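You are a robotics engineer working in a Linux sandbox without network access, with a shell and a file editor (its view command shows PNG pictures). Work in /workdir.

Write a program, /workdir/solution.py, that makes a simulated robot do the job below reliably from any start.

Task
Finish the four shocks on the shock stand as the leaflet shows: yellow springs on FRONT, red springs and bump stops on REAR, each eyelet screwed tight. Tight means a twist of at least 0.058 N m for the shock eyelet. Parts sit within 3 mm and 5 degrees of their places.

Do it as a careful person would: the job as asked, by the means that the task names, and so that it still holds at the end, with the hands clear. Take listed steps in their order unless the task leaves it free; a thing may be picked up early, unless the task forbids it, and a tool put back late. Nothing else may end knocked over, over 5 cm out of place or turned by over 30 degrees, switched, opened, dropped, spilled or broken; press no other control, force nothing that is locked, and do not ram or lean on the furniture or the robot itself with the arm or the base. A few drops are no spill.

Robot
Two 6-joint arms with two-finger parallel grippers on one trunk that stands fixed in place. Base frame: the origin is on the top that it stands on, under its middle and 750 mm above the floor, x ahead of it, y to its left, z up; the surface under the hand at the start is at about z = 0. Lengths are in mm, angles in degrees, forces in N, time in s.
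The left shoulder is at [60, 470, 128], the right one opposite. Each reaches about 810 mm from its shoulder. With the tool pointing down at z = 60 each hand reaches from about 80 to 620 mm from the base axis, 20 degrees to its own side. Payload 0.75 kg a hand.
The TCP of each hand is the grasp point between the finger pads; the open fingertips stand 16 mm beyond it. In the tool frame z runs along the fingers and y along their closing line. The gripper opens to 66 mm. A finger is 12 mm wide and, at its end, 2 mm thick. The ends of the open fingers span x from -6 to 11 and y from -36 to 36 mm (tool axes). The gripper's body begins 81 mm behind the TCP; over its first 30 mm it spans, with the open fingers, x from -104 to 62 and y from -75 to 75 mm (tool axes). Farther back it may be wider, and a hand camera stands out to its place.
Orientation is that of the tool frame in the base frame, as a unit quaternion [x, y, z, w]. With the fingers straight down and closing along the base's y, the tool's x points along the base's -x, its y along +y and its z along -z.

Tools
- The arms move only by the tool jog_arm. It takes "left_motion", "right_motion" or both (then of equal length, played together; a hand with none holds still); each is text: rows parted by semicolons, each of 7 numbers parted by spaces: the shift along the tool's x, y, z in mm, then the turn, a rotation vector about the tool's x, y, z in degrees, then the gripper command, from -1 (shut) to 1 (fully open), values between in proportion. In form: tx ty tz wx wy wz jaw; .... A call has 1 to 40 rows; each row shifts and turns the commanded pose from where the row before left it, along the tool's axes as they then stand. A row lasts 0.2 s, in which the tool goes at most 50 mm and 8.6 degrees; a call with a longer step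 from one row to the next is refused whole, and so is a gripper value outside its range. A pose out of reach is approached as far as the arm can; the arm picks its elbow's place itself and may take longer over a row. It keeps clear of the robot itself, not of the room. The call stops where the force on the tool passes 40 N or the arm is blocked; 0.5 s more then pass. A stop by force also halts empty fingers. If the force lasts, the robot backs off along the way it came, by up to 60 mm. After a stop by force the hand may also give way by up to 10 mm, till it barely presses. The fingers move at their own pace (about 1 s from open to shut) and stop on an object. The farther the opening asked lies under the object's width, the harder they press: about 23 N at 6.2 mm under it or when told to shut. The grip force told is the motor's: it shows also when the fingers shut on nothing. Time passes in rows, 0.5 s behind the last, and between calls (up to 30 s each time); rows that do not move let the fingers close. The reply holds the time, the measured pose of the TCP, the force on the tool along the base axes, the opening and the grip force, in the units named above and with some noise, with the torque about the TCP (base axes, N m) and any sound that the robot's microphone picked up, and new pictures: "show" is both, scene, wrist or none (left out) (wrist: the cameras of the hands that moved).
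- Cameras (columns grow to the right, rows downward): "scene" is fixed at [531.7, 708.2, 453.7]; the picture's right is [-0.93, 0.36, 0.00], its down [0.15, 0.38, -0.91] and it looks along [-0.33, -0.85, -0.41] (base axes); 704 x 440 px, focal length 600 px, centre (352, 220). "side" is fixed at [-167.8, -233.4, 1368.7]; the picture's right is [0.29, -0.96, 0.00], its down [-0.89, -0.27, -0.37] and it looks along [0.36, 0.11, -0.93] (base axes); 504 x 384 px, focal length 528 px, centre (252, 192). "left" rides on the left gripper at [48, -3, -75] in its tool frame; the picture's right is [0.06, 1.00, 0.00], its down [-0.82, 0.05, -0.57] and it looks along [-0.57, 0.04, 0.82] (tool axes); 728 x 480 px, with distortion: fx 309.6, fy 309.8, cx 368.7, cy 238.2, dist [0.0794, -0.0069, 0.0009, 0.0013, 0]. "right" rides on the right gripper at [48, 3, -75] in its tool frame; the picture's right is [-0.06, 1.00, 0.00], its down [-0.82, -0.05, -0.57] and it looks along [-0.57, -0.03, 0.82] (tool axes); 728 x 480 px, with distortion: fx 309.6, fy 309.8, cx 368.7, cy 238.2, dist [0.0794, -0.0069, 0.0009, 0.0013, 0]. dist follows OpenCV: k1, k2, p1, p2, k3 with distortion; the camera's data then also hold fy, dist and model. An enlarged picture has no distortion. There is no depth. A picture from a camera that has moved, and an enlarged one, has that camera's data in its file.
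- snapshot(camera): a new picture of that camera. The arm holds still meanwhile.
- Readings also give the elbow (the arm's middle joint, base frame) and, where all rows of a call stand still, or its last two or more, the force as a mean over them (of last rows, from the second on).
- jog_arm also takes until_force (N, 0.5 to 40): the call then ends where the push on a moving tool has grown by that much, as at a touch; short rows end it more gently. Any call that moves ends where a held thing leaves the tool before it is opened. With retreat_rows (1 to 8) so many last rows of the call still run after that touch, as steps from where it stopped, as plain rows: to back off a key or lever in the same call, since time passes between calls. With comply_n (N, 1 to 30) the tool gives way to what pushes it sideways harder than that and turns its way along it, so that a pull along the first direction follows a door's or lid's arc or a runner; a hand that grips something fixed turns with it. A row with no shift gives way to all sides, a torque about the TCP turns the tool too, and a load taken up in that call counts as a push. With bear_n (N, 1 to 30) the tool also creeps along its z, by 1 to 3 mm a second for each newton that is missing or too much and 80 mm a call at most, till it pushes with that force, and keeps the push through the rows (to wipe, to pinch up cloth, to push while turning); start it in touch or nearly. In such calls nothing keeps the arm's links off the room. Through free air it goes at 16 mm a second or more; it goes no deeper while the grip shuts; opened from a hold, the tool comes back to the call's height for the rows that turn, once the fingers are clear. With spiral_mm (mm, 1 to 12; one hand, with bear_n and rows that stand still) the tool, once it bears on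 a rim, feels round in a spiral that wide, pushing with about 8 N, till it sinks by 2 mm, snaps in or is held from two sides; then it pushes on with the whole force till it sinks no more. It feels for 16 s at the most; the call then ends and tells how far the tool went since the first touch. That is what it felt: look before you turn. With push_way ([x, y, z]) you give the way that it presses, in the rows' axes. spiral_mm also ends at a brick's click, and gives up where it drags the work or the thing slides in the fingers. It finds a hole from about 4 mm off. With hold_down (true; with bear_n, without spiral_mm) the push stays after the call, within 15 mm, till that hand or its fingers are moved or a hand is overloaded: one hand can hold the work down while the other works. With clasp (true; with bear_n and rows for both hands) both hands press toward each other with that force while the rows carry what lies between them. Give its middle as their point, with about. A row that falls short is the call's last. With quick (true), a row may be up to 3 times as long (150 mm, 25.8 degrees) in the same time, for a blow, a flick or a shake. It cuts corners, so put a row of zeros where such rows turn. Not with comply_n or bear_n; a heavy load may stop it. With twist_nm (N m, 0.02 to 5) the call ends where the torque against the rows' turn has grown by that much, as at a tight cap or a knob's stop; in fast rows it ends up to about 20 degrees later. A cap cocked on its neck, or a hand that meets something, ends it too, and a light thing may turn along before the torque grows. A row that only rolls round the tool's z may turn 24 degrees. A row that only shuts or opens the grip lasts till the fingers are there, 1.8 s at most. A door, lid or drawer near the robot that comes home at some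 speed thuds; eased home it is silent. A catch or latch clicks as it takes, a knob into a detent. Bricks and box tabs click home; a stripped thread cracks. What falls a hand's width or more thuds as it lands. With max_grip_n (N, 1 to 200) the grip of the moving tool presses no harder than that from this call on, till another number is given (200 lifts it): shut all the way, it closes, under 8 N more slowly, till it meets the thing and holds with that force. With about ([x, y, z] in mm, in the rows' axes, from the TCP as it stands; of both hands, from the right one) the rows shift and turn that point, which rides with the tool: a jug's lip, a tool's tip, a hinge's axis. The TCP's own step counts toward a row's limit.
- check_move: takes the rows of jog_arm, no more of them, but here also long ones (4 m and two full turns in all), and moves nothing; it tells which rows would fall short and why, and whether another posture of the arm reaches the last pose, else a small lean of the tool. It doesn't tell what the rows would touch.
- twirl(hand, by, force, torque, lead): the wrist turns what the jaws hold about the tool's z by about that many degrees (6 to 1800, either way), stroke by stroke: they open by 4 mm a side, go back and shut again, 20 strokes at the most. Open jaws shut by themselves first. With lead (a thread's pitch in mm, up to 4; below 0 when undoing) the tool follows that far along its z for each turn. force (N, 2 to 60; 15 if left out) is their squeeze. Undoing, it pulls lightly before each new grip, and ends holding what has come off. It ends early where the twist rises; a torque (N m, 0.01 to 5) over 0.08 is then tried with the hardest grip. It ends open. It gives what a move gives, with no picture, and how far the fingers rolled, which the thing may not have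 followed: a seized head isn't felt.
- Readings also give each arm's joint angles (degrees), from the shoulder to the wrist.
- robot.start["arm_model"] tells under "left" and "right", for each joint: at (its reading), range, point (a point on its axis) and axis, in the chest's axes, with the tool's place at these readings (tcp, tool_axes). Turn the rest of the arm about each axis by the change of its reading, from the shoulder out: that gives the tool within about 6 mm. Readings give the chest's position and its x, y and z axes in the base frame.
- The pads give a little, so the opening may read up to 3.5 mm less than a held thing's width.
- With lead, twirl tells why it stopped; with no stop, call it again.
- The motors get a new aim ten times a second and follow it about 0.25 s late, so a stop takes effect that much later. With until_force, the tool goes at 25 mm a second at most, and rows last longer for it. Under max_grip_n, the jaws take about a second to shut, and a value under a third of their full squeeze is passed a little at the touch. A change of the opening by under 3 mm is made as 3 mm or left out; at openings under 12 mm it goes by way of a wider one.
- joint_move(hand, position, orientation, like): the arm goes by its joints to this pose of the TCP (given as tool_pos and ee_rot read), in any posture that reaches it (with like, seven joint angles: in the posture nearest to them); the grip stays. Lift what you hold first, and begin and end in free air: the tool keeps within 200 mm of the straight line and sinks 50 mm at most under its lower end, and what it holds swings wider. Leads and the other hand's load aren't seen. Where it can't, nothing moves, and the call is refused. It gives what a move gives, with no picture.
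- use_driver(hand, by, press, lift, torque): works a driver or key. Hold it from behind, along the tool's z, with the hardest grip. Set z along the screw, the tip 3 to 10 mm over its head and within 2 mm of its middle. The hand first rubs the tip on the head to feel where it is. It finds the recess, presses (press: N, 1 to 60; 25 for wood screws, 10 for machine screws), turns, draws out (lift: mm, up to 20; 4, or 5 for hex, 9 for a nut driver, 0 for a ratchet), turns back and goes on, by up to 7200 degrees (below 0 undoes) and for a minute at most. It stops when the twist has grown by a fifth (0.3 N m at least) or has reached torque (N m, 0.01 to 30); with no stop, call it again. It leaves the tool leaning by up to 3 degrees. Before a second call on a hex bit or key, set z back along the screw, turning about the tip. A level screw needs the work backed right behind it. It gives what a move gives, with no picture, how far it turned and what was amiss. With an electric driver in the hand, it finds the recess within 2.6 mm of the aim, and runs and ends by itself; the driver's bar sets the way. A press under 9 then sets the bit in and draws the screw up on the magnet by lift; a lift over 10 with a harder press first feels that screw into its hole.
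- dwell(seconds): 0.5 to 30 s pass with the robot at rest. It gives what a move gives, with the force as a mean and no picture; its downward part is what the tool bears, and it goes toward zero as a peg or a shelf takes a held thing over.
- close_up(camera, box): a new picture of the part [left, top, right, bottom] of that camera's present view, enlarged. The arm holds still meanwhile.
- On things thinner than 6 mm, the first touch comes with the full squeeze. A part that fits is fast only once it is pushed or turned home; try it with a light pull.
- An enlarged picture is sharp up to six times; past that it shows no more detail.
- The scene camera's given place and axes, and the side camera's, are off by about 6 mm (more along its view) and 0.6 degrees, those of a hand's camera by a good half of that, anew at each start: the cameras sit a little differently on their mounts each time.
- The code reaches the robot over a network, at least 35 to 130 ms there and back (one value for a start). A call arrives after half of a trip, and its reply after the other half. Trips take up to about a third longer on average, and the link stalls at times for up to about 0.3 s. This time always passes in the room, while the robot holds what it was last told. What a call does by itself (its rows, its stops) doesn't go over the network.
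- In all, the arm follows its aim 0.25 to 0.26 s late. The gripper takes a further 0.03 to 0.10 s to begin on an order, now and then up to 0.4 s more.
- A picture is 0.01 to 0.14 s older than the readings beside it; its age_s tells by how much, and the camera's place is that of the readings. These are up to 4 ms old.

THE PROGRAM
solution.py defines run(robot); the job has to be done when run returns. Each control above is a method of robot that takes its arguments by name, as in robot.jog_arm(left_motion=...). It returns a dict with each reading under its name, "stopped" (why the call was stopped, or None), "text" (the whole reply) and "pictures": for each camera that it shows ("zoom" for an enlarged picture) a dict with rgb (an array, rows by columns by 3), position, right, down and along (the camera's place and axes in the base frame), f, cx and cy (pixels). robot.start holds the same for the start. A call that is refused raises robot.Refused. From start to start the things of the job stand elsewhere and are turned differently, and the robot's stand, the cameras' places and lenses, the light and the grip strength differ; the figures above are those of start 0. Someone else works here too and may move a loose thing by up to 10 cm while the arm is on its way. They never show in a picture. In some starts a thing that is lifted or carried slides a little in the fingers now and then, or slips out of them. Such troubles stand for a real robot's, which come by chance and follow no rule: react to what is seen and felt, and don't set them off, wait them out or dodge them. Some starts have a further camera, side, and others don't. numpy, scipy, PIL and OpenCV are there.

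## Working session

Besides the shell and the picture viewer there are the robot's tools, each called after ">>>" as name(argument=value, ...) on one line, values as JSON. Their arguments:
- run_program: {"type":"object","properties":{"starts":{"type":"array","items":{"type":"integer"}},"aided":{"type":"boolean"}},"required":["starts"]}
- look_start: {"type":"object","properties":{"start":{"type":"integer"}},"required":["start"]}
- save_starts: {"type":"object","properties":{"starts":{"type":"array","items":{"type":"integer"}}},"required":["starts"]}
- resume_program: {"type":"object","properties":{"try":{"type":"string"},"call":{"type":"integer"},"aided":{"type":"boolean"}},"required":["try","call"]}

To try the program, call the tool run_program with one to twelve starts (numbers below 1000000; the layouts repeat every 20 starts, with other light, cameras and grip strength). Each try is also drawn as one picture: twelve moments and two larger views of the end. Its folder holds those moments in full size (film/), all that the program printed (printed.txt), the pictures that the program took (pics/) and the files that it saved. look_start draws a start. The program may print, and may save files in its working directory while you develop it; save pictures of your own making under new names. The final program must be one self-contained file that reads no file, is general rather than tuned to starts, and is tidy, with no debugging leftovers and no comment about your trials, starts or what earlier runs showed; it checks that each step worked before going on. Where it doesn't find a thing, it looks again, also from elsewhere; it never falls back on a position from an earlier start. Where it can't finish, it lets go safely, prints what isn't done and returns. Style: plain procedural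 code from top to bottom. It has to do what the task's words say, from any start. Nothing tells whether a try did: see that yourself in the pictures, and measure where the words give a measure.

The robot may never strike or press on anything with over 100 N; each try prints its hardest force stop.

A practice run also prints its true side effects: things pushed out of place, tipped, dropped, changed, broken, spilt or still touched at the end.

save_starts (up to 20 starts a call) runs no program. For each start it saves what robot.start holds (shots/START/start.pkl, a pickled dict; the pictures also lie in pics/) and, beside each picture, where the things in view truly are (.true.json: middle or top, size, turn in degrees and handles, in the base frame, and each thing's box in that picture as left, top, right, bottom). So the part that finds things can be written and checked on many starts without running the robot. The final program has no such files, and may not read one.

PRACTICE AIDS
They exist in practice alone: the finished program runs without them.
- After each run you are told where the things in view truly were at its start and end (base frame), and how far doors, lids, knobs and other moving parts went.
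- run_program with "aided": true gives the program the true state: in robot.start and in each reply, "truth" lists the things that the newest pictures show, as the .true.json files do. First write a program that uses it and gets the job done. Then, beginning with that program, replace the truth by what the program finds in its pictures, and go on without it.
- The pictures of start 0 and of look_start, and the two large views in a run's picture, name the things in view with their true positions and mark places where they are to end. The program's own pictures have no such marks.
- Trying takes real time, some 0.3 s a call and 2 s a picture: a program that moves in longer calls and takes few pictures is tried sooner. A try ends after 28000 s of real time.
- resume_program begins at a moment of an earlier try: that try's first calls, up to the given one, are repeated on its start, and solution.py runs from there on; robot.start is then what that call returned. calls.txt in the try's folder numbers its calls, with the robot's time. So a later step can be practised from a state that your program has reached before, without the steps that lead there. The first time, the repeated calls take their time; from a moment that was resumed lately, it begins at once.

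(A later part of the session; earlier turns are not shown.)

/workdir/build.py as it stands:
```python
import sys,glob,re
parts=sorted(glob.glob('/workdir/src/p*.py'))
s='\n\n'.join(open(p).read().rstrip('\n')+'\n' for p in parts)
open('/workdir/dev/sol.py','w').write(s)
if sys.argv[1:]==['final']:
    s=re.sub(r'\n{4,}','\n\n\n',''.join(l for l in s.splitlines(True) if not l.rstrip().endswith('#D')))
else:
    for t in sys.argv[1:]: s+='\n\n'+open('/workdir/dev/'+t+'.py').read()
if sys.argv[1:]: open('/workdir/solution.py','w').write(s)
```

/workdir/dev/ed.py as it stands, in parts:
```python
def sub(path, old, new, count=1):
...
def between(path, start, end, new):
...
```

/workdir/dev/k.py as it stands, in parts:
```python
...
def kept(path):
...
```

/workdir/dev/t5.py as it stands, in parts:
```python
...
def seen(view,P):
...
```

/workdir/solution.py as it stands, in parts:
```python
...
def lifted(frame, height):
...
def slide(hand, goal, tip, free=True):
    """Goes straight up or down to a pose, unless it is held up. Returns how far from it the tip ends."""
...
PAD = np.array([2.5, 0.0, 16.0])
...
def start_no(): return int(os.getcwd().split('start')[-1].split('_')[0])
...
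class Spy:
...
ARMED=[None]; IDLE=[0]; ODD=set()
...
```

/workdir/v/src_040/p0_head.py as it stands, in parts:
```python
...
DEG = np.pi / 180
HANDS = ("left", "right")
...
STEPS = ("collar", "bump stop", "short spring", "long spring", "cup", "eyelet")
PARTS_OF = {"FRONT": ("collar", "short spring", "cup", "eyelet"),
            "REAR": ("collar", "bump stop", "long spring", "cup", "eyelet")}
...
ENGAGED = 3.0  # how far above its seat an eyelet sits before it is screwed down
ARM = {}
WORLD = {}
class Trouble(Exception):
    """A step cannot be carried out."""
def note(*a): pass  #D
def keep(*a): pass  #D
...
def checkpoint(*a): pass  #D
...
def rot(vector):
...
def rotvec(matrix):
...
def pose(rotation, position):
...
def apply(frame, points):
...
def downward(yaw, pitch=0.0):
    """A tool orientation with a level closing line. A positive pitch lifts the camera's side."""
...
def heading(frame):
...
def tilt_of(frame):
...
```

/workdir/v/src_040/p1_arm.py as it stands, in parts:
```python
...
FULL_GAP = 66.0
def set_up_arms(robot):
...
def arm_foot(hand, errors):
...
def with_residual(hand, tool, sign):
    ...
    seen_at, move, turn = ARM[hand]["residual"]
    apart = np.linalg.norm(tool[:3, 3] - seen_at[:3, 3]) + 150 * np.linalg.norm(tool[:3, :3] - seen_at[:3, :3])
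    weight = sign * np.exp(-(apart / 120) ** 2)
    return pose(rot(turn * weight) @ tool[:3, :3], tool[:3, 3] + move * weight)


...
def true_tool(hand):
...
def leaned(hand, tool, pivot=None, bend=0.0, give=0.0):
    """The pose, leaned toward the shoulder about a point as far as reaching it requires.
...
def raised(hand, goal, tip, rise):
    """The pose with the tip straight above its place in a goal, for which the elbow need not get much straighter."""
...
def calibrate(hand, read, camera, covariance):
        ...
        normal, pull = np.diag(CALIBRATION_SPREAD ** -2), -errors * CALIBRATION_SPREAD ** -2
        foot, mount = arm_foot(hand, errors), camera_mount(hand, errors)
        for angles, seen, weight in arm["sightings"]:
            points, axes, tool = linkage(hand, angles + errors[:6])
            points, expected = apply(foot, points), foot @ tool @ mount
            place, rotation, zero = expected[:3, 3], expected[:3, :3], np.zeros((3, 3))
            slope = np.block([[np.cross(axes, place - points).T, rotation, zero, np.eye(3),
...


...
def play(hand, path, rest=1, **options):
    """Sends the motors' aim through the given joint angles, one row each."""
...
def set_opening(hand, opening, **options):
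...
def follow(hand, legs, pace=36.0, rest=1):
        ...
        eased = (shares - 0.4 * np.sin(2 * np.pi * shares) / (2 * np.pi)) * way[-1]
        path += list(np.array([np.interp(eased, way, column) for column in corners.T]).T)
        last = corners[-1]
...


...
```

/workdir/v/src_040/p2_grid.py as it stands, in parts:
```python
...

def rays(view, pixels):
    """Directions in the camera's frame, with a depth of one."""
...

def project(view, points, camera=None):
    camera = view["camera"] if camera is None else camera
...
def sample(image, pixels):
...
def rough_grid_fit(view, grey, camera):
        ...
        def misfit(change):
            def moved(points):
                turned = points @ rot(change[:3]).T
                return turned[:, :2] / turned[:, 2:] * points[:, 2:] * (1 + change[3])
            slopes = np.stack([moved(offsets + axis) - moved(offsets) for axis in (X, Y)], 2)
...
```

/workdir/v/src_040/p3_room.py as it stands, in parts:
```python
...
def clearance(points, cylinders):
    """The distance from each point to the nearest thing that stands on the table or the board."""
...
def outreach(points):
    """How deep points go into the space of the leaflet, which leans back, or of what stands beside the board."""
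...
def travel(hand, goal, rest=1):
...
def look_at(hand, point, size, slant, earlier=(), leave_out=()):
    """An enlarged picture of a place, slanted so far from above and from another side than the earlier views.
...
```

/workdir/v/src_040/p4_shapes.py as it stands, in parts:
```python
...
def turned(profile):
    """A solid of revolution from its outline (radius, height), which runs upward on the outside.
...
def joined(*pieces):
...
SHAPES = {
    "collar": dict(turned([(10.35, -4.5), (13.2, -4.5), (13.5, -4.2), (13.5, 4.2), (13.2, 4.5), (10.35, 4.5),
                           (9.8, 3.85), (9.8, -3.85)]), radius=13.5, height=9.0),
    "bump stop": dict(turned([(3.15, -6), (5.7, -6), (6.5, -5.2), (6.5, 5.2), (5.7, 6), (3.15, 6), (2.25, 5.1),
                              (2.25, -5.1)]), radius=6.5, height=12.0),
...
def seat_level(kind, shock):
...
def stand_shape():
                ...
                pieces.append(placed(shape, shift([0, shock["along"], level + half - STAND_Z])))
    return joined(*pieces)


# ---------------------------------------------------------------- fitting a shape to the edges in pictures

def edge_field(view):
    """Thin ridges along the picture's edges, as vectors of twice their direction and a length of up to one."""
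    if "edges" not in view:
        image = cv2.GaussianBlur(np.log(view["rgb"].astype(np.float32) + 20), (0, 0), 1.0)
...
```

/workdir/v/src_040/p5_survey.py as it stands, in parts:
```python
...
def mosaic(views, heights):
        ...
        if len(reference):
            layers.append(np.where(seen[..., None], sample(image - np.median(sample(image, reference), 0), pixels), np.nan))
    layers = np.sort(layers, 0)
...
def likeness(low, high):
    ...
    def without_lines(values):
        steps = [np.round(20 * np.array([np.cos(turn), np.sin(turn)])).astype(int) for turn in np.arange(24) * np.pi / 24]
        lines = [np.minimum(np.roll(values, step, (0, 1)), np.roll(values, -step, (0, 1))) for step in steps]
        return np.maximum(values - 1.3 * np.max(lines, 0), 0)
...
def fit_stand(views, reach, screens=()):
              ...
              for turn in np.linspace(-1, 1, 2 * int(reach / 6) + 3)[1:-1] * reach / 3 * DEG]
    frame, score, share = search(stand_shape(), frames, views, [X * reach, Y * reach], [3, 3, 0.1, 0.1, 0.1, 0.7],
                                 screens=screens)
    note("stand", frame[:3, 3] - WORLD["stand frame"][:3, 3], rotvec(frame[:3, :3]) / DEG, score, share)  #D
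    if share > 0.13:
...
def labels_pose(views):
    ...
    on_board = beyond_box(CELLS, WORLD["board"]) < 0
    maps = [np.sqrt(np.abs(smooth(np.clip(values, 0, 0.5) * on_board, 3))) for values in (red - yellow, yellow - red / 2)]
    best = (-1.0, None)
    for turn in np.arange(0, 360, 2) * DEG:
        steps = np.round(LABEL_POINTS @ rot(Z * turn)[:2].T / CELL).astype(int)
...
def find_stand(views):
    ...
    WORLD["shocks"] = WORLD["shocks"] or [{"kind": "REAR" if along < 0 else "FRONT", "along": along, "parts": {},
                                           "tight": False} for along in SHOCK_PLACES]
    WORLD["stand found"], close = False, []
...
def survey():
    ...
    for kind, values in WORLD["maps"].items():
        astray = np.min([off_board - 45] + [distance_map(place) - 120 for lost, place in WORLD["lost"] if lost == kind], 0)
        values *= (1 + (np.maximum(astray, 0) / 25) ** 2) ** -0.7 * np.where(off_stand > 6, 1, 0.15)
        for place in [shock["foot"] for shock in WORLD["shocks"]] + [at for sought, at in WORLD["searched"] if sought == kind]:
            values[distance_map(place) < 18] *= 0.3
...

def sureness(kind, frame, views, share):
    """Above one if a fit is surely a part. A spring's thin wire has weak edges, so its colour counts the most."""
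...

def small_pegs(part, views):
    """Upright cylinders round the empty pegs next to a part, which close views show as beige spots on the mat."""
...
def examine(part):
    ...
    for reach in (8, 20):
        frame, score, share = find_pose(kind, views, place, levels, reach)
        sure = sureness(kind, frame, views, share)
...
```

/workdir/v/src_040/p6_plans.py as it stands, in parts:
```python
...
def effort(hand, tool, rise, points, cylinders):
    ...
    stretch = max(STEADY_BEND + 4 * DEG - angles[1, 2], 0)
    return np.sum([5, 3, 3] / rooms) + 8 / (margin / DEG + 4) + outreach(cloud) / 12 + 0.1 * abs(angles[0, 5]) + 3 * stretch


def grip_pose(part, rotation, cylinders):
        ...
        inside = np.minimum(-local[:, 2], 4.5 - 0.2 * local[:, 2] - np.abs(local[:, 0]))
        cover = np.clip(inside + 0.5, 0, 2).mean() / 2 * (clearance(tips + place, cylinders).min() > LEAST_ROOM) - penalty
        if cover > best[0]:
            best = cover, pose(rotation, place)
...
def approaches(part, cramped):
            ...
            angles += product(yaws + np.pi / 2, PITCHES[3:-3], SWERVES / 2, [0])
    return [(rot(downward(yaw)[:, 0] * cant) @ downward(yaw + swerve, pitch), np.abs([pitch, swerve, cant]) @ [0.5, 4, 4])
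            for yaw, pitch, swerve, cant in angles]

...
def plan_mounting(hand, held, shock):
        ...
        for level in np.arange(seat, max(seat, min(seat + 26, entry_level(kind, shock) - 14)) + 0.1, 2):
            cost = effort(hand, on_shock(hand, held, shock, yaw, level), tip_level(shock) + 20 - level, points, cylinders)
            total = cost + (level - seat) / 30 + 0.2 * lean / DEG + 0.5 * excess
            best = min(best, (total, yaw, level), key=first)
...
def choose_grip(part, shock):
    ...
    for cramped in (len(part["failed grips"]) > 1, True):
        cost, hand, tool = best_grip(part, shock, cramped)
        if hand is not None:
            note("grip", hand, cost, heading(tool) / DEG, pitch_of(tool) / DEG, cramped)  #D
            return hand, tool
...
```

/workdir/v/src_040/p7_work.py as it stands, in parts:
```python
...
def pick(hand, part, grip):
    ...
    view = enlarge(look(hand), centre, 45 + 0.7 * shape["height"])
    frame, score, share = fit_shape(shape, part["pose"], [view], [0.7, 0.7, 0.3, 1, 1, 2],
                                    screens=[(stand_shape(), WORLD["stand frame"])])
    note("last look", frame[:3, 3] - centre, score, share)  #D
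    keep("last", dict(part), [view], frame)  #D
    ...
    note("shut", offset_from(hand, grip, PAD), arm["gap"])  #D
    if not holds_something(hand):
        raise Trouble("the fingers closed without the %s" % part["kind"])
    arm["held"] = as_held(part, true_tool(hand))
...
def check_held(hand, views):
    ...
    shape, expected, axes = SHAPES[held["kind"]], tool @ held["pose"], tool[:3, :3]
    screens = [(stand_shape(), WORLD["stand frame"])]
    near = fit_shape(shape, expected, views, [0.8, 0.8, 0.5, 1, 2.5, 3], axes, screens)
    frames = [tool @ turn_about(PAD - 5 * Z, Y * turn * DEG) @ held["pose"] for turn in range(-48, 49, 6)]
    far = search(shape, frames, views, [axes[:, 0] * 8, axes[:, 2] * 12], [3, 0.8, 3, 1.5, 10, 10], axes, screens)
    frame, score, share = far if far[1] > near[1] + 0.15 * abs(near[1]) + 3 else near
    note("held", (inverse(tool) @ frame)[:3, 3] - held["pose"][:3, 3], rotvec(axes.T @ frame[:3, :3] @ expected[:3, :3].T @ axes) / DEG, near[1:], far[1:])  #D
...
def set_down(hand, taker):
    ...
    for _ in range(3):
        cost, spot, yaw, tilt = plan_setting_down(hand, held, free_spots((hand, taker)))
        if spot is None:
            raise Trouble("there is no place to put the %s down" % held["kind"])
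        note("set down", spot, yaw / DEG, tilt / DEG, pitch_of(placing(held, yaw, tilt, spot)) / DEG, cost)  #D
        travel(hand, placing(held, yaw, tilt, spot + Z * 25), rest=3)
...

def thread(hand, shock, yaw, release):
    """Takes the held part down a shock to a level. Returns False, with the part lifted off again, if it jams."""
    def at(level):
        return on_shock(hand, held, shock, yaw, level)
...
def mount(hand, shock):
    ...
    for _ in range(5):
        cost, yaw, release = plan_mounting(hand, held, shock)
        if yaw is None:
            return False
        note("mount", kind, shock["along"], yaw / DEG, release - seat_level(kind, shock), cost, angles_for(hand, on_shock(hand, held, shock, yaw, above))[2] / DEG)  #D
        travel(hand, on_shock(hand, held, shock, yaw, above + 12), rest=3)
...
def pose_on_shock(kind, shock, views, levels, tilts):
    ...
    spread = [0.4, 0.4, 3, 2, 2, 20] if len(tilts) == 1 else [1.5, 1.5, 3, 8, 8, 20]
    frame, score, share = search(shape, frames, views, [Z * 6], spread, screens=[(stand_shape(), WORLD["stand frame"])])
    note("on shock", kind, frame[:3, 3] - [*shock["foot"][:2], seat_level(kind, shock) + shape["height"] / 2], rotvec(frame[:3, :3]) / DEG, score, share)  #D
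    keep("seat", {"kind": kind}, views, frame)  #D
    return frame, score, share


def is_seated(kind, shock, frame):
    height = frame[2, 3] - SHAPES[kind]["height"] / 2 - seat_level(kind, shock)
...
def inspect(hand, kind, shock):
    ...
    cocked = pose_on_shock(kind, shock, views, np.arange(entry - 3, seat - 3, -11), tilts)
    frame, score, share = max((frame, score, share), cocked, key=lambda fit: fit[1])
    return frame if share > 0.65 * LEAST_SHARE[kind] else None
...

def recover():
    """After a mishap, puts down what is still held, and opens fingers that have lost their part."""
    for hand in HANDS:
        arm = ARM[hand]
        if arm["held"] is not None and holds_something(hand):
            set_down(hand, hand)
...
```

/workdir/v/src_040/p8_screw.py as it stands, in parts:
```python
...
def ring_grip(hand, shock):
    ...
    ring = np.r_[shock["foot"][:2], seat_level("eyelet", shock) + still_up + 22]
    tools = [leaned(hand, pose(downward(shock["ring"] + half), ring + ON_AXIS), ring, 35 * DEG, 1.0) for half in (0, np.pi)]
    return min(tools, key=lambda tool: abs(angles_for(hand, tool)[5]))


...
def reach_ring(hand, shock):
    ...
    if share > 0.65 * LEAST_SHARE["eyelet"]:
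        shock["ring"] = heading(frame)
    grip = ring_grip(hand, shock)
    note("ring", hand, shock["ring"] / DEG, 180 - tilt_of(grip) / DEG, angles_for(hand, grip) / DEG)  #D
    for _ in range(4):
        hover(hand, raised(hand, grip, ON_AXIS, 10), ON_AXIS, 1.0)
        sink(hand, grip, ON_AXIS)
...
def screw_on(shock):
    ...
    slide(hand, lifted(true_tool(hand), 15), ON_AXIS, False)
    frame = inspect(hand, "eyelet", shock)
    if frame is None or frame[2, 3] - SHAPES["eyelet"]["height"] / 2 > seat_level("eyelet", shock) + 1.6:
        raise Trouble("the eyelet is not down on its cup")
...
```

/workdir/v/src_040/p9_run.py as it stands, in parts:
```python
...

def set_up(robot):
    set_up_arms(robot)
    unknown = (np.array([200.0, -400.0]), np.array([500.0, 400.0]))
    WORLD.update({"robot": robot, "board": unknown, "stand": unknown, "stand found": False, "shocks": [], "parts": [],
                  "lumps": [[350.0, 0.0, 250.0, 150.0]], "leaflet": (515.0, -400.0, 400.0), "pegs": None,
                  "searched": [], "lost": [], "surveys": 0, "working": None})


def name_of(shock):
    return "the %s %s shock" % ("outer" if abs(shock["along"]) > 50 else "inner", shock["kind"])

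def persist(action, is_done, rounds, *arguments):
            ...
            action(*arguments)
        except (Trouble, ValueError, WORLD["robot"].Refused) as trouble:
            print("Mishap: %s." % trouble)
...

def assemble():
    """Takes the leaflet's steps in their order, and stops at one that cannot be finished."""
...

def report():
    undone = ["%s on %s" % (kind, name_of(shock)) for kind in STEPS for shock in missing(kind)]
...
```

```bash
cd /workdir && cat dev/ed.py; grep -l "rays(" dev/*.py | tr '\n' ' '; cat > dev/edit1.py <<'E'
from ed import *
between('p2_grid.py','def rays(view','def project(','')
sub('p1_arm.py','''    apart = np.linalg.norm(tool[:3, 3] - seen_at[:3, 3]) + 150 * np.linalg.norm(tool[:3, :3] - seen_at[:3, :3])
    weight = sign * np.exp(-(apart / 120) ** 2)''','''    distance = np.linalg.norm(tool[:3, 3] - seen_at[:3, 3]) + 150 * np.linalg.norm(tool[:3, :3] - seen_at[:3, :3])
    weight = sign * np.exp(-(distance / 120) ** 2)''')
sub('p1_arm.py','foot, mount = arm_foot(hand, errors)','foot, bracket = arm_foot(hand, errors)')
sub('p1_arm.py','foot @ tool @ mount\n','foot @ tool @ bracket\n')
sub('p1_arm.py','np.interp(eased, way, column) for column in corners.T','np.interp(eased, way, joint) for joint in corners.T')
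sub('p2_grid.py','''                turned = points @ rot(change[:3]).T
                return turned[:, :2] / turned[:, 2:] *''','''                tipped = points @ rot(change[:3]).T
                return tipped[:, :2] / tipped[:, 2:] *''')
sub('p5_survey.py','''            layers.append(np.where(seen[..., None], sample(image - np.median(sample(image, reference), 0), pixels), np.nan))''',
'''            image = image - np.median(sample(image, reference), 0)
            layers.append(np.where(seen[..., None], sample(image, pixels), np.nan))''')
sub('p5_survey.py','''        steps = [np.round(20 * np.array([np.cos(turn), np.sin(turn)])).astype(int) for turn in np.arange(24) * np.pi / 24]
''','''        turns = np.arange(24) * np.pi / 24
        steps = np.round(20 * np.c_[np.cos(turns), np.sin(turns)]).astype(int)
''')
sub('p5_survey.py','''    maps = [np.sqrt(np.abs(smooth(np.clip(values, 0, 0.5) * on_board, 3))) for values in (red - yellow, yellow - red / 2)]
''','''    maps = [np.sqrt(np.abs(smooth(np.clip(values, 0, 0.5) * on_board, 3)))
            for values in (red - yellow, yellow - red / 2)]
''')
sub('p5_survey.py','''        astray = np.min([off_board - 45] + [distance_map(place) - 120 for lost, place in WORLD["lost"] if lost == kind], 0)
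''','''        lost, searched = ([place for sought, place in WORLD[key] if sought == kind] for key in ("lost", "searched"))
        astray = np.min([off_board - 45] + [distance_map(place) - 120 for place in lost], 0)
''')
sub('p5_survey.py',''' + [at for sought, at in WORLD["searched"] if sought == kind]:''',''' + searched:''')
sub('p6_plans.py','''    return np.sum([5, 3, 3] / rooms) + 8 / (margin / DEG + 4) + outreach(cloud) / 12 + 0.1 * abs(angles[0, 5]) + 3 * stretch
''','''    posture = 8 / (margin / DEG + 4) + 0.1 * abs(angles[0, 5]) + 3 * stretch
    return np.sum([5, 3, 3] / rooms) + outreach(cloud) / 12 + posture
''')
sub('p6_plans.py','''        cover = np.clip(inside + 0.5, 0, 2).mean() / 2 * (clearance(tips + place, cylinders).min() > LEAST_ROOM) - penalty
''','''        has_room = clearance(tips + place, cylinders).min() > LEAST_ROOM
        cover = np.clip(inside + 0.5, 0, 2).mean() / 2 * has_room - penalty
''')
sub('p6_plans.py','''    return [(rot(downward(yaw)[:, 0] * cant) @ downward(yaw + swerve, pitch), np.abs([pitch, swerve, cant]) @ [0.5, 4, 4])
            for yaw, pitch, swerve, cant in angles]''','''    return [(rot(downward(yaw)[:, 0] * cant) @ downward(yaw + swerve, pitch),
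             np.abs([pitch, swerve, cant]) @ [0.5, 4, 4]) for yaw, pitch, swerve, cant in angles]''')
sub('p6_plans.py','''            cost = effort(hand, on_shock(hand, held, shock, yaw, level), tip_level(shock) + 20 - level, points, cylinders)
''','''            tool = on_shock(hand, held, shock, yaw, level)
            cost = effort(hand, tool, tip_level(shock) + 20 - level, points, cylinders)
''')
sub('p8_screw.py','''    tools = [leaned(hand, pose(downward(shock["ring"] + half), ring + ON_AXIS), ring, 35 * DEG, 1.0) for half in (0, np.pi)]
''','''    tools = [leaned(hand, pose(downward(shock["ring"] + half), ring + ON_AXIS), ring, 35 * DEG, 1.0)
             for half in (0, np.pi)]
''')
sub('p5_survey.py','''    frame, score, share = search(stand_shape(), frames, views, [X * reach, Y * reach], [3, 3, 0.1, 0.1, 0.1, 0.7],
                                 screens=screens)
    note("stand", frame[:3, 3] - WORLD["stand frame"][:3, 3], rotvec(frame[:3, :3]) / DEG, score, share)  #D''',
'''    frame, _, share = search(stand_shape(), frames, views, [X * reach, Y * reach], [3, 3, 0.1, 0.1, 0.1, 0.7],
                             screens=screens)
    note("stand", frame[:3, 3] - WORLD["stand frame"][:3, 3], rotvec(frame[:3, :3]) / DEG, _, share)  #D''')
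sub('p5_survey.py','frame, score, share = find_pose(','frame, _, share = find_pose(')
sub('p6_plans.py','''        cost, hand, tool = best_grip(part, shock, cramped)
        if hand is not None:
            note("grip", hand, cost,''','''        _, hand, tool = best_grip(part, shock, cramped)
        if hand is not None:
            note("grip", hand, _,''')
sub('p7_work.py','''    frame, score, share = fit_shape(shape, part["pose"], [view], [0.7, 0.7, 0.3, 1, 1, 2],
                                    screens=[(stand_shape(), WORLD["stand frame"])])
    note("last look", frame[:3, 3] - centre, score, share)''','''    frame, _, share = fit_shape(shape, part["pose"], [view], [0.7, 0.7, 0.3, 1, 1, 2], screens=stand_screen())
    note("last look", frame[:3, 3] - centre, _, share)''')
sub('p7_work.py','''    screens = [(stand_shape(), WORLD["stand frame"])]
''','''    screens = stand_screen()
''')
sub('p7_work.py','''[Z * 6], spread, screens=[(stand_shape(), WORLD["stand frame"])])''','''[Z * 6], spread, screens=stand_screen())''')
sub('p4_shapes.py','''    return joined(*pieces)

''','''    return joined(*pieces)


def stand_screen():
    """The shocks in their places, as things that can hide a part from a camera."""
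    return [(stand_shape(), WORLD["stand frame"])]

''')
sub('p7_work.py','frame, score, share = far if far','frame, _, share = far if far')
sub('p7_work.py','cost, spot, yaw, tilt = plan_setting_down(','_, spot, yaw, tilt = plan_setting_down(')
sub('p7_work.py','pitch_of(placing(held, yaw, tilt, spot)) / DEG, cost)','pitch_of(placing(held, yaw, tilt, spot)) / DEG, _)')
sub('p7_work.py','cost, yaw, release = plan_mounting(','_, yaw, release = plan_mounting(')
sub('p7_work.py','release - seat_level(kind, shock), cost, ','release - seat_level(kind, shock), _, ')
sub('p7_work.py','''    frame, score, share = search(shape, frames, views, [Z * 6], spread, screens=stand_screen())
    note("on shock", kind, frame[:3, 3] -''','''    fit = search(shape, frames, views, [Z * 6], spread, screens=stand_screen())
    frame, score, share = fit  #D
    note("on shock", kind, frame[:3, 3] -''')
sub('p7_work.py','''    keep("seat", {"kind": kind}, views, frame)  #D
    return frame, score, share
''','''    keep("seat", {"kind": kind}, views, frame)  #D
    return fit
''')
E
cd dev && python3 edit1.py; cd ..; python3 dev/lint.py
```

```text
def sub(path, old, new, count=1):
    path='/workdir/src/'+path
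    s=open(path).read()
    assert old in s, (path, old)
    open(path,'w').write(s.replace(old,new,count))
def between(path, start, end, new):
    path='/workdir/src/'+path
    s=open(path).read(); i=s.index(start); j=s.index(end,i+1) if end else len(s)
    open(path,'w').write(s[:i]+new+s[j:])
dev/grid.py dev/sol.py dev/t11.py dev/t18.py dev/t4.py unused top ['run']
2079 lines
```

```bash
cd /workdir && cat dev/hooks.py dev/r3.py dev/k.py; cat dev/t36.py; ls runs/040_start71/kept | head -5; ls runs/040_start71/kept | wc -l; df -h . | tail -1
```

```text
import pickle as _pk, time as _tm, os, traceback
np.set_printoptions(precision=2, suppress=True, linewidth=200, sign=' ', floatmode='fixed')
def dump(name,obj): _pk.dump(obj,open(name,'wb'))
def state(): return {'ARM':ARM,'WORLD':{k:v for k,v in WORLD.items() if k!='robot'}}
def start_no(): return int(os.getcwd().split('start')[-1].split('_')[0])
def restore(robot,path):
    x=_pk.load(open('/workdir/runs/'+path,'rb')); ARM.update(x[0]['ARM']); WORLD.update(x[0]['WORLD']); WORLD['robot']=robot; return x[1:]
def brief(r): return ' | '.join(l for l in r['text'].split('\n') if not l.startswith(('left','chest','right','clock')))
_T0=_tm.time(); CALLS=[0,0.0]; KEPT=[0]
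def _f(x): return '%.2f'%x if isinstance(x,(float,np.floating)) else '('+' '.join(map(_f,x))+')' if isinstance(x,tuple) else str(x)
def note(*a):
    with open('log.txt','a') as f: f.write('%4d %4.0f %s\n'%(CALLS[0],_tm.time()-_T0,' '.join(map(_f,a))))
def keep(tag,part,views,frame):
    KEPT[0]+=1; os.makedirs('kept',exist_ok=True)
    vs=[{k:(cv2.imencode('.jpg',v[k],[1,96])[1] if k=='rgb' else v[k]) for k in v if k not in('edges','mat')} for v in views]
    dump('kept/%04d_%s.pkl'%(CALLS[0],tag),(part,vs,frame,{h:{k:ARM[h][k] for k in('mount','errors')} for h in HANDS},{k:WORLD.get(k) for k in('shocks','stand frame','board')}))
class Spy:
    def __init__(s,r,n=0): s.r=r; s.Refused=r.Refused; s.start=r.start; s.last=None; CALLS[0]=n
    def __getattr__(s,n):
        def f(**k):
            CALLS[0]+=1; r=getattr(s.r,n)(**k); s.last=r
            if r.get('stopped') or r.get('sound'): note('!!',n,brief(r)[:300])
            return r
        return f
def checkpoint(name): note('== checkpoint',name); dump('%s.pkl'%name,(state(),CALLS[0]))
def resume(robot,path):
    n,=restore(robot,path); WORLD['robot']=Spy(robot,n)
_survey=survey
def survey():
    if WORLD['surveys']>=7: raise RuntimeError('too many surveys')
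    note('SURVEY'); _survey()
_run=run
def run(robot):
    try: _run(Spy(robot))
    except Exception: note(traceback.format_exc()); print(traceback.format_exc(-3))
    note('END')
from off import *
def kept(path):
    part,vs,frame,arms,w=pickle.load(open(path if path.startswith('/') else '/workdir/runs/'+path,'rb'))
    for v in vs: v['rgb']=cv2.imdecode(v['rgb'],1)
    for h in arms: ARM.setdefault(h,{}).update(arms[h])
    WORLD.update(w); return part,vs,frame
from k import *
ims=[]
for f in sys.argv[1:]:
    part,vs,frame=kept(glob.glob('/workdir/runs/'+f+'*')[0]); sh=SHAPES[part['kind']]
    for v in vs: ims.append(overlay(v,sh,frame,20+sh['height']*1.2,300))
tiles(ims,'a',4)
0056_examine.pkl
0059_last.pkl
0069_held.pkl
0085_seat.pkl
0091_examine.pkl
87
/dev/vda        252G   19G   63G  23% /
```

```bash
cd /workdir && python3 build.py && cat > dev/t61.py <<'E'
from k import *
import collections
R=collections.defaultdict(list)
def colour(kind,frame,views):
    points = apply(frame, SHAPES[kind]["curves"][:, :3] * (1 if "spring" in kind else 0.92))
    return np.mean([has_colour(kind, sample(view["rgb"], project(view, points))) for view in views])
def test(kind,shock,vs):
    seat,entry=seat_level(kind,shock),entry_level(kind,shock)
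    a=pose_on_shock(kind,shock,vs,[seat+2],[np.zeros(3)])
    tilts=[np.zeros(3)]+[rot(Z*t*DEG)[0]*13*DEG for t in range(0,360,60) if 'spring' not in kind]
    b=pose_on_shock(kind,shock,vs,np.arange(entry-3,seat-3,-11),tilts)
    m=max(a,b,key=lambda f:f[1])
    return a[2]/LEAST_SHARE[kind],m[2]/LEAST_SHARE[kind],colour(kind,a[0],vs),colour(kind,m[0],vs),is_seated(kind,shock,a[0])
for d in sys.argv[1:]:
  for f in sorted(glob.glob('/workdir/runs/%s/kept/*seat.pkl'%d)):
    part,vs,frame=kept(f); kind=part['kind']
    if len(vs)>1: continue
    shock=min(WORLD['shocks'],key=lambda s:np.linalg.norm(s['foot'][:2]-frame[:2,3]))
    if kind in shock['parts']: continue
    R[kind,'pos'].append(test(kind,shock,vs))
    shock['parts'][kind]=seat_level(kind,shock)
    P=PARTS_OF[shock['kind']]
    if kind!='eyelet': nk=P[P.index(kind)+1]; R[nk,'null'].append(test(nk,shock,vs))
    if kind=='collar':
        o=[s for s in WORLD['shocks'] if 'collar' not in s['parts']]
        if o: R[kind,'null'].append(test(kind,min(o,key=lambda s:abs(s['along']-shock['along'])),vs))
for k in sorted(R):
    a=np.array(R[k],float); print(k,len(a),'min',a.min(0),'med',np.median(a,0),'max',a.max(0))
E
(time python3 dev/t61.py 040_start71 040_start62 040_start79 > v/a.txt) 2>&1 | grep real & python3 dev/t61.py 036_start48 036_start50 036_start57 > v/b.txt; wait; cat v/a.txt; echo; cat v/b.txt
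```

```text
real	0m54.736s
('bump stop', 'null') 6 min [ 0.29  0.00  0.30  0.00  1.00] med [ 0.33  0.50  0.38  0.00  1.00] max [ 0.48  0.89  0.41  0.57  1.00]
('bump stop', 'pos') 6 min [ 1.15  1.15  0.97  0.97  1.00] med [ 1.34  1.39  0.99  0.99  1.00] max [ 1.43  1.44  1.00  1.00  1.00]
('collar', 'null') 9 min [ 0.15  0.21  0.09  0.00  0.00] med [ 0.27  0.40  0.39  0.37  1.00] max [ 0.45  0.74  0.73  0.81  1.00]
('collar', 'pos') 12 min [ 1.07  1.08  0.98  0.98  1.00] med [ 1.23  1.25  1.00  1.00  1.00] max [ 1.39  1.39  1.00  1.00  1.00]
('cup', 'null') 12 min [ 0.15  0.26  0.20  0.24  0.00] med [ 0.32  0.44  0.39  0.54  1.00] max [ 0.56  0.64  0.69  0.69  1.00]
('cup', 'pos') 12 min [ 1.44  1.49  1.00  1.00  1.00] med [ 1.60  1.74  1.00  1.00  1.00] max [ 1.91  1.98  1.00  1.00  1.00]
('eyelet', 'null') 12 min [ 0.08  0.13  0.91  0.88  1.00] med [ 0.19  0.29  1.00  1.00  1.00] max [ 0.37  0.47  1.00  1.00  1.00]
('eyelet', 'pos') 12 min [ 1.15  1.20  1.00  1.00  1.00] med [ 1.53  1.56  1.00  1.00  1.00] max [ 1.72  1.73  1.00  1.00  1.00]
('long spring', 'null') 6 min [ 0.23  0.23  0.00  0.00  1.00] med [ 0.28  0.28  0.00  0.00  1.00] max [ 0.35  0.35  0.00  0.00  1.00]
('long spring', 'pos') 6 min [ 1.33  1.36  0.77  0.76  1.00] med [ 1.49  1.49  0.80  0.80  1.00] max [ 1.56  1.56  0.87  0.87  1.00]
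('short spring', 'null') 6 min [ 0.21  0.21  0.00  0.00  1.00] med [ 0.26  0.26  0.01  0.01  1.00] max [ 0.32  0.32  0.02  0.02  1.00]
('short spring', 'pos') 6 min [ 1.33  1.33  0.67  0.67  1.00] med [ 1.48  1.49  0.85  0.85  1.00] max [ 1.61  1.61  0.88  0.88  1.00]

('bump stop', 'null') 6 min [ 0.17  0.57  0.38  0.00  1.00] med [ 0.30  0.93  0.46  0.35  1.00] max [ 0.37  0.96  0.68  0.76  1.00]
('bump stop', 'pos') 6 min [ 1.03  1.20  0.97  0.97  1.00] med [ 1.30  1.35  0.98  0.98  1.00] max [ 1.50  1.53  1.00  1.00  1.00]
('collar', 'null') 9 min [ 0.15  0.25  0.14  0.16  0.00] med [ 0.28  0.37  0.25  0.30  1.00] max [ 0.47  0.48  0.44  0.46  1.00]
('collar', 'pos') 12 min [ 1.15  1.17  1.00  1.00  1.00] med [ 1.27  1.29  1.00  1.00  1.00] max [ 1.39  1.43  1.00  1.00  1.00]
('cup', 'null') 12 min [ 0.15  0.32  0.29  0.35  1.00] med [ 0.29  0.40  0.55  0.55  1.00] max [ 0.34  0.52  0.63  0.73  1.00]
('cup', 'pos') 12 min [ 1.22  1.28  1.00  1.00  1.00] med [ 1.59  1.64  1.00  1.00  1.00] max [ 1.81  1.94  1.00  1.00  1.00]
('eyelet', 'null') 12 min [ 0.10  0.13  0.78  0.67  0.00] med [ 0.13  0.18  1.00  1.00  1.00] max [ 0.37  0.81  1.00  1.00  1.00]
('eyelet', 'pos') 12 min [ 1.29  1.31  1.00  1.00  1.00] med [ 1.55  1.61  1.00  1.00  1.00] max [ 1.95  1.97  1.00  1.00  1.00]
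('long spring', 'null') 6 min [ 0.26  0.26  0.00  0.00  1.00] med [ 0.32  0.32  0.00  0.00  1.00] max [ 0.33  0.33  0.01  0.01  1.00]
('long spring', 'pos') 6 min [ 1.30  1.30  0.74  0.74  1.00] med [ 1.53  1.55  0.79  0.79  1.00] max [ 1.84  1.84  0.84  0.84  1.00]
('short spring', 'null') 6 min [ 0.20  0.20  0.01  0.01  1.00] med [ 0.28  0.28  0.04  0.04  1.00] max [ 0.33  0.33  0.12  0.12  1.00]
('short spring', 'pos') 6 min [ 1.45  1.45  0.78  0.83  1.00] med [ 1.47  1.48  0.86  0.86  1.00] max [ 1.72  1.72  0.91  0.91  1.00]
```

```bash
cd /workdir && cat > dev/edit2.py <<'E'
from ed import *
between('p5_survey.py','def sureness(','def small_pegs(','''def colour_share(kind, frame, views):
    """The share of a fitted part that has its colour in the pictures."""
    points = apply(frame, SHAPES[kind]["curves"][:, :3] * (1 if "spring" in kind else 0.92))
    return np.mean([has_colour(kind, sample(view["rgb"], project(view, points))) for view in views])


def sureness(kind, frame, views, share):
    """Above one if a fit is surely a part. A spring's thin wire has weak edges, so its colour counts the most."""
    if "spring" in kind:
        return colour_share(kind, frame, views) / 0.72 * (share > 0.6 * LEAST_SHARE[kind])
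    return share / LEAST_SHARE[kind] * (colour_share(kind, frame, views) > 0.5)


''')
between('p7_work.py','    frame, score, share = max((frame, score, share), cocked',None,'''    frame, _, share = max((frame, score, share), cocked, key=lambda fit: fit[1])
    coloured = colour_share(kind, frame, views) > (0.4 if "spring" in kind else 0.7)
    return frame if coloured and share > 0.65 * LEAST_SHARE[kind] else None


def take_stock(hand, kind, shock):
    """Books a part as being on a shock once it is seen in its place there. Returns its pose."""
    frame = inspect(hand, kind, shock)
    shock["parts"].pop(kind, None)
    if frame is None:
        WORLD["lost"].append((kind, shock["foot"]))
        raise Trouble("the %s is not on the shock" % kind)
    if not is_seated(kind, shock, frame):
        add_loose_part(kind, frame)["stuck on"] = shock
        raise Trouble("the %s has got stuck on its way down" % kind)
    shock["parts"][kind] = seat_level(kind, shock) + ENGAGED * (kind == "eyelet")
    shock["ring"] = heading(frame)
    return frame


def bring_part(kind, shock):
    """One round of taking a part and bringing it onto a shock, or onto the mat on its way there."""
    part = find_part(kind)
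    hand, grip = choose_grip(part, shock)
    pick(hand, part, grip)
    shock["turned"] = 0.0
    if mount(hand, shock):
        take_stock(hand, kind, shock)
    else:
        set_down(hand, hand_beside(shock))


def recover(hand):
    """After a mishap, puts down what a hand still holds. A part lost over a shock may have slid down it."""
    arm = ARM[hand]
    if arm["opening"] > 0:
        return
    held = arm["held"]
    set_opening(hand, 0.0, rest=4)
    if held is not None and holds_something(hand):
        set_down(hand, hand)
        return
    arm["held"] = None
    set_opening(hand, 30.0)
    if held is not None:
        place = apply(true_tool(hand), underside(held))
        WORLD["lost"].append((held["kind"], place))
        for shock in missing(held["kind"]):
            if np.linalg.norm(shock["foot"][:2] - place[:2]) < 25:
                take_stock(hand, held["kind"], shock)
''')
sub('p5_survey.py','''                                           "tight": False} for along''','''                                           "turned": 0.0, "tight": False} for along''')
sub('p8_screw.py','''        shock["ring"] = heading(frame)
    grip = ring_grip''','''        shock["ring"] = heading(frame)
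    else:
        take_stock(hand, "eyelet", shock)
        travel(hand, raised(hand, ring_grip(hand, shock), ON_AXIS, 26))
    grip = ring_grip''')
sub('p8_screw.py','''    frame = inspect(hand, "eyelet", shock)
    if frame is None or frame[2, 3] - SHAPES["eyelet"]["height"] / 2 > seat_level("eyelet", shock) + 1.6:''',
'''    if take_stock(hand, "eyelet", shock)[2, 3] - SHAPES["eyelet"]["height"] / 2 > seat_level("eyelet", shock) + 1.6:''')
between('p9_run.py','def set_up(robot)','def name_of','''def set_up(robot):
    """Until the board, the stand and the leaflet have been seen, the hands keep out of wide zones for them."""
    set_up_arms(robot)
    zone = (np.array([200.0, -400.0]), np.array([500.0, 400.0]))
    WORLD.update({"robot": robot, "board": zone, "stand": zone, "stand found": False, "shocks": [], "parts": [],
                  "lumps": [[350.0, 0.0, 250.0, 150.0]], "leaflet": (515.0, -400.0, 400.0), "pegs": None,
                  "searched": [], "lost": [], "surveys": 0, "working": None})


''')
sub('p9_run.py','''            recover()
''','''            for hand in HANDS:
                recover(hand)
''')
sub('p9_run.py','except (Trouble, ValueError, WORLD["robot"].Refused) as','except (Trouble, WORLD["robot"].Refused, ValueError, IndexError, cv2.error) as')
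between('p9_run.py','def assemble()','def report','''def is_finished(kind, shock):
    return shock["tight"] if kind == "eyelet" else kind in shock["parts"]


def advance(kind, shock):
    if kind not in shock["parts"]:
        bring_part(kind, shock)
    else:
        checkpoint("screw%d" % shock["along"])  #D
        screw_on(shock)


def assemble():
    """Takes the leaflet's steps in their order, and stops at one that cannot be finished."""
    if not persist(begin, lambda: WORLD["pegs"] is not None, 3):
        return
    for kind in STEPS:
        for shock in sorted(missing(kind), key=lambda shock: shock["foot"][1]):
            checkpoint("%s%d" % (kind.replace(" ", ""), shock["along"]))  #D
            if not persist(advance, lambda: is_finished(kind, shock), 16, kind, shock):
                return


''')
E
cd dev && python3 edit2.py; cd ..; python3 dev/lint.py; grep -n "opening" src/*.py | grep -v "def \|opening /" | cut -c1-170
```

```text
unused top ['run']
2112 lines
src/p1_arm.py:24:                     "opening": FULL_GAP, "held": None, "outlook": None}
src/p1_arm.py:159:    """Plays rows of shifts and turns (in degrees) with the present opening, and then rows of rest."""
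src/p1_arm.py:161:    jaw = 2 * arm["opening"] / FULL_GAP - 1
src/p1_arm.py:189:    ARM[hand]["opening"] = opening
src/p3_room.py:35:        return hand_points(arm["opening"])
src/p3_room.py:131:    ARM[hand]["opening"] = FULL_GAP if ARM[hand]["held"] is None else 0.0
src/p7_work.py:8:    return ARM[hand]["opening"] == 0 and ARM[hand]["gap"] > 2.5
src/p7_work.py:14:    set_opening(hand, min(arm["held"]["width"] + PLAY, FULL_GAP))
src/p7_work.py:29:    arm["opening"] = width + PLAY
src/p7_work.py:48:    set_opening(hand, 0.0, max_grip_n=RUBBER_GRIP if part["kind"] == "bump stop" else 200)
src/p7_work.py:230:    if arm["opening"] > 0:
src/p7_work.py:233:    set_opening(hand, 0.0, rest=4)
src/p7_work.py:238:    set_opening(hand, 30.0)
src/p8_screw.py:15:    arm.update(opening=opening, aim=arm["aim"] @ pose(rot(Z * turn), [0, 0, 0]))
src/p8_screw.py:43:    ARM[hand]["opening"] = SCREW_OPENING
src/p8_screw.py:122:    set_opening(hand, SCREW_OPENING)
```

```bash
cd /workdir && cat > dev/edit3.py <<'E'
from ed import *
sub('p7_work.py','''    arm = ARM[hand]
    set_opening(hand, min(arm["held"]["width"] + PLAY, FULL_GAP))
    arm["held"] = None
''','''    held, ARM[hand]["held"] = ARM[hand]["held"], None
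    set_opening(hand, min(held["width"] + PLAY, FULL_GAP))
''')
sub('p7_work.py','''    if not holds_something(hand):
        raise Trouble("the fingers closed without the %s" % part["kind"])''','''    if arm["gap"] < max(width - 6, 3):
        raise Trouble("the fingers closed without the %s" % part["kind"])''')
sub('p7_work.py','''thread(hand, shock, yaw, release):
            let_go(hand)''','''thread(hand, shock, yaw, release):
            shock["in doubt"] = True
            let_go(hand)''')
between('p7_work.py','def is_seated(',None,'''def height_over_seat(kind, shock, frame):
    return frame[2, 3] - SHAPES[kind]["height"] / 2 - seat_level(kind, shock)


def is_seated(kind, shock, frame):
    slack = 5.5 if kind == "eyelet" or "spring" in kind else 1.8
    return tilt_of(frame) < 6 * DEG and -slack - 1 < height_over_seat(kind, shock, frame) < slack


def inspect(kind, shock):
    """The pose of a part that should be on a shock, or None. Looks from more sides unless it is plainly in place."""
    views, seat, entry = [], seat_level(kind, shock), entry_level(kind, shock)
    middle = np.r_[shock["foot"][:2], (seat + entry + SHAPES[kind]["height"]) / 2]
    for _ in range(3):
        views.append(look_at(WORLD["working"] or hand_beside(shock), middle, 120, 42 * DEG, views, [shock]))
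        frame, score, share = pose_on_shock(kind, shock, views, [seat + 2], [np.zeros(3)])
        if share > 0.9 * LEAST_SHARE[kind] and is_seated(kind, shock, frame):
            return frame
    tilts = [np.zeros(3)] + [rot(Z * turn * DEG)[0] * 13 * DEG for turn in range(0, 360, 60) if "spring" not in kind]
    cocked = pose_on_shock(kind, shock, views, np.arange(entry - 3, seat - 3, -11), tilts)
    fits = [fit for fit in ((frame, score, share), cocked)
            if fit[2] > 0.65 * LEAST_SHARE[kind] and height_over_seat(kind, shock, fit[0]) > -6
            and colour_share(kind, fit[0], views) > (0.4 if "spring" in kind else 0.7)]
    return max(fits, key=lambda fit: fit[1])[0] if fits else None


def take_stock(kind, shock):
    """Books a part as being on a shock once it is seen in its place there. Returns its pose."""
    frame = inspect(kind, shock)
    shock["in doubt"] = False
    if frame is not None and is_seated(kind, shock, frame):
        shock["parts"][kind] = seat_level(kind, shock) + ENGAGED * (kind == "eyelet")
        shock["ring"] = heading(frame)
        return frame
    shock["parts"].pop(kind, None)
    shock["turned"] = 0.0
    if frame is None:
        WORLD["lost"].append((kind, shock["foot"]))
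        raise Trouble("the %s is not on the shock" % kind)
    add_loose_part(kind, frame)["stuck on"] = shock
    raise Trouble("the %s has got stuck on its way down" % kind)


def bring_part(kind, shock):
    """Takes a part and brings it onto a shock, or onto the mat on its way there."""
    part = find_part(kind)
    hand, grip = choose_grip(part, shock)
    pick(hand, part, grip)
    if not mount(hand, shock):
        set_down(hand, hand_beside(shock))


def recover(hand):
    """After a mishap, puts down what a hand still holds, or opens fingers that have lost their part."""
    held = ARM[hand]["held"]
    if held is not None:
        play(hand, [], 4)
        if holds_something(hand):
            set_down(hand, hand)
            return
        ARM[hand]["held"], place = None, apply(true_tool(hand), underside(held))
        WORLD["lost"].append((held["kind"], place))
        for shock in missing(held["kind"]):
            shock["in doubt"] |= np.linalg.norm(shock["foot"][:2] - place[:2]) < 25
    if ARM[hand]["opening"] == 0:
        set_opening(hand, 30.0)
''')
sub('p5_survey.py','"turned": 0.0, "tight": False} for along in SHOCK_PLACES]','"in doubt": False, "turned": 0.0, "tight": False} for along in SHOCK_PLACES]')
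sub('p8_screw.py','        take_stock(hand, "eyelet", shock)\n','        take_stock("eyelet", shock)\n')
sub('p8_screw.py','''    if take_stock(hand, "eyelet", shock)[2, 3] - SHAPES["eyelet"]["height"] / 2 > seat_level("eyelet", shock) + 1.6:''','''    if height_over_seat("eyelet", shock, take_stock("eyelet", shock)) > 1.6:''')
sub('p9_run.py','''def advance(kind, shock):
    if kind not in shock["parts"]:''','''def advance(kind, shock):
    """Does the next thing that is needed to get a part into its place on a shock."""
    if shock["in doubt"]:
        take_stock(kind, shock)
    elif kind not in shock["parts"]:''')
sub('p9_run.py','is_finished(kind, shock), 16,','is_finished(kind, shock), 20,')
E
cd dev && python3 edit3.py; cd ..; python3 dev/lint.py; grep -h " shut " runs/03[1-9]*/log.txt runs/040*/log.txt | awk '{print int($NF+0.5)}' | sort -n | uniq -c | tr '\n' ';'; grep -h "on shock" runs/036*/log.txt runs/040*/log.txt | python3 -c "
import sys,re,collections,numpy as np
R=collections.defaultdict(list)
for l in sys.stdin:
    k=re.search(r'on shock ([a-z ]+) \[',l).group(1); n=[float(x) for x in re.findall(r'-?\d+\.\d+',l)]; R[k].append((n[2],n[-1]))
for k in R: a=np.array(R[k]); print(k,len(a),np.percentile(a[:,0],[0,2,50,98,100]),np.percentile(a[:,1],[0,2,50]))
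"
```

```text
unused top ['run']
2115 lines
    113 6;      4 9;     33 10;     48 11;     29 12;      1 20;      6 22;    128 23;     47 24;    129 25;     91 26;      1 28;collar 71 [-0.71  -0.662 -0.18   0.55   0.67 ] [0.38 0.38 0.45]
bump stop 34 [-0.75   -0.6774 -0.205   0.3312  0.45  ] [0.28   0.2932 0.395 ]
short spring 34 [-4.11  -4.011 -0.105  3.857  3.89 ] [0.27 0.27 0.33]
long spring 34 [-3.98   -3.254   0.14    2.7206  3.11  ] [0.25   0.2566 0.3   ]
cup 67 [-0.82   -0.5836 -0.15    0.6208  0.71  ] [0.36   0.3832 0.5   ]
eyelet 192 [-0.62   -0.4418  2.79    3.2318  3.4   ] [0.27   0.3082 0.41  ]
```

```bash
cd /workdir && cat > dev/r7.py <<'E'
# start 400-499: parts let fall over the shock, one eyelet taken off again; else plain
N=start_no(); _rng=np.random.default_rng(N); TEST=400<=N<500
DROPS={k:int(_rng.integers(1,3)) for k in STEPS if TEST}; OFF=[2 if TEST else -1]
_hover=hover; _thread=thread; ARMED=[False]
def thread(hand,shock,yaw,release):
    k=ARM[hand]['held']['kind']
    if k in DROPS:
        DROPS[k]-=1; ARMED[0]=DROPS[k]==0
    return _thread(hand,shock,yaw,release)
def hover(hand,*a,**k):
    r=_hover(hand,*a,**k)
    if ARMED[0]:
        ARMED[0]=False; note('!! DROP',ARM[hand]['held']['kind'])
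        set_opening(hand,ARM[hand]['gap']+8); 
        if 'spring' in ARM[hand]['held']['kind'] or ARM[hand]['held']['kind'] in('cup','eyelet'): slide(hand,lifted(true_tool(hand),22),PAD,False)
        set_opening(hand,0.0); ARM[hand].update({'aim':ARM[hand]['read'],'in step':False}); raise Trouble('practice drop')
    return r
_screw_on=screw_on
def screw_on(shock):
    OFF[0]-=1
    if OFF[0]==0:
        fr=take_stock('eyelet',shock); part=add_loose_part('eyelet',fr); shock['parts'].pop('eyelet')
        hand,grip=choose_grip(part,shock); pick(hand,part,grip); set_down(hand,hand); shock['parts']['eyelet']=seat_level('eyelet',shock)+ENGAGED
        note('!! TAKEN OFF')
    _screw_on(shock)
_survey=survey
def survey():
    if WORLD['surveys']>=12: raise RuntimeError('too many surveys')
    note('SURVEY'); _survey()
_run=run
def run(robot):
    try: _run(Spy(robot))
    except Exception: note(traceback.format_exc()); print(traceback.format_exc(-3))
    note('END')
E
python3 build.py hooks r7 && python3 -c "import ast;ast.parse(open('solution.py').read())"
```

```text
(no output)
```

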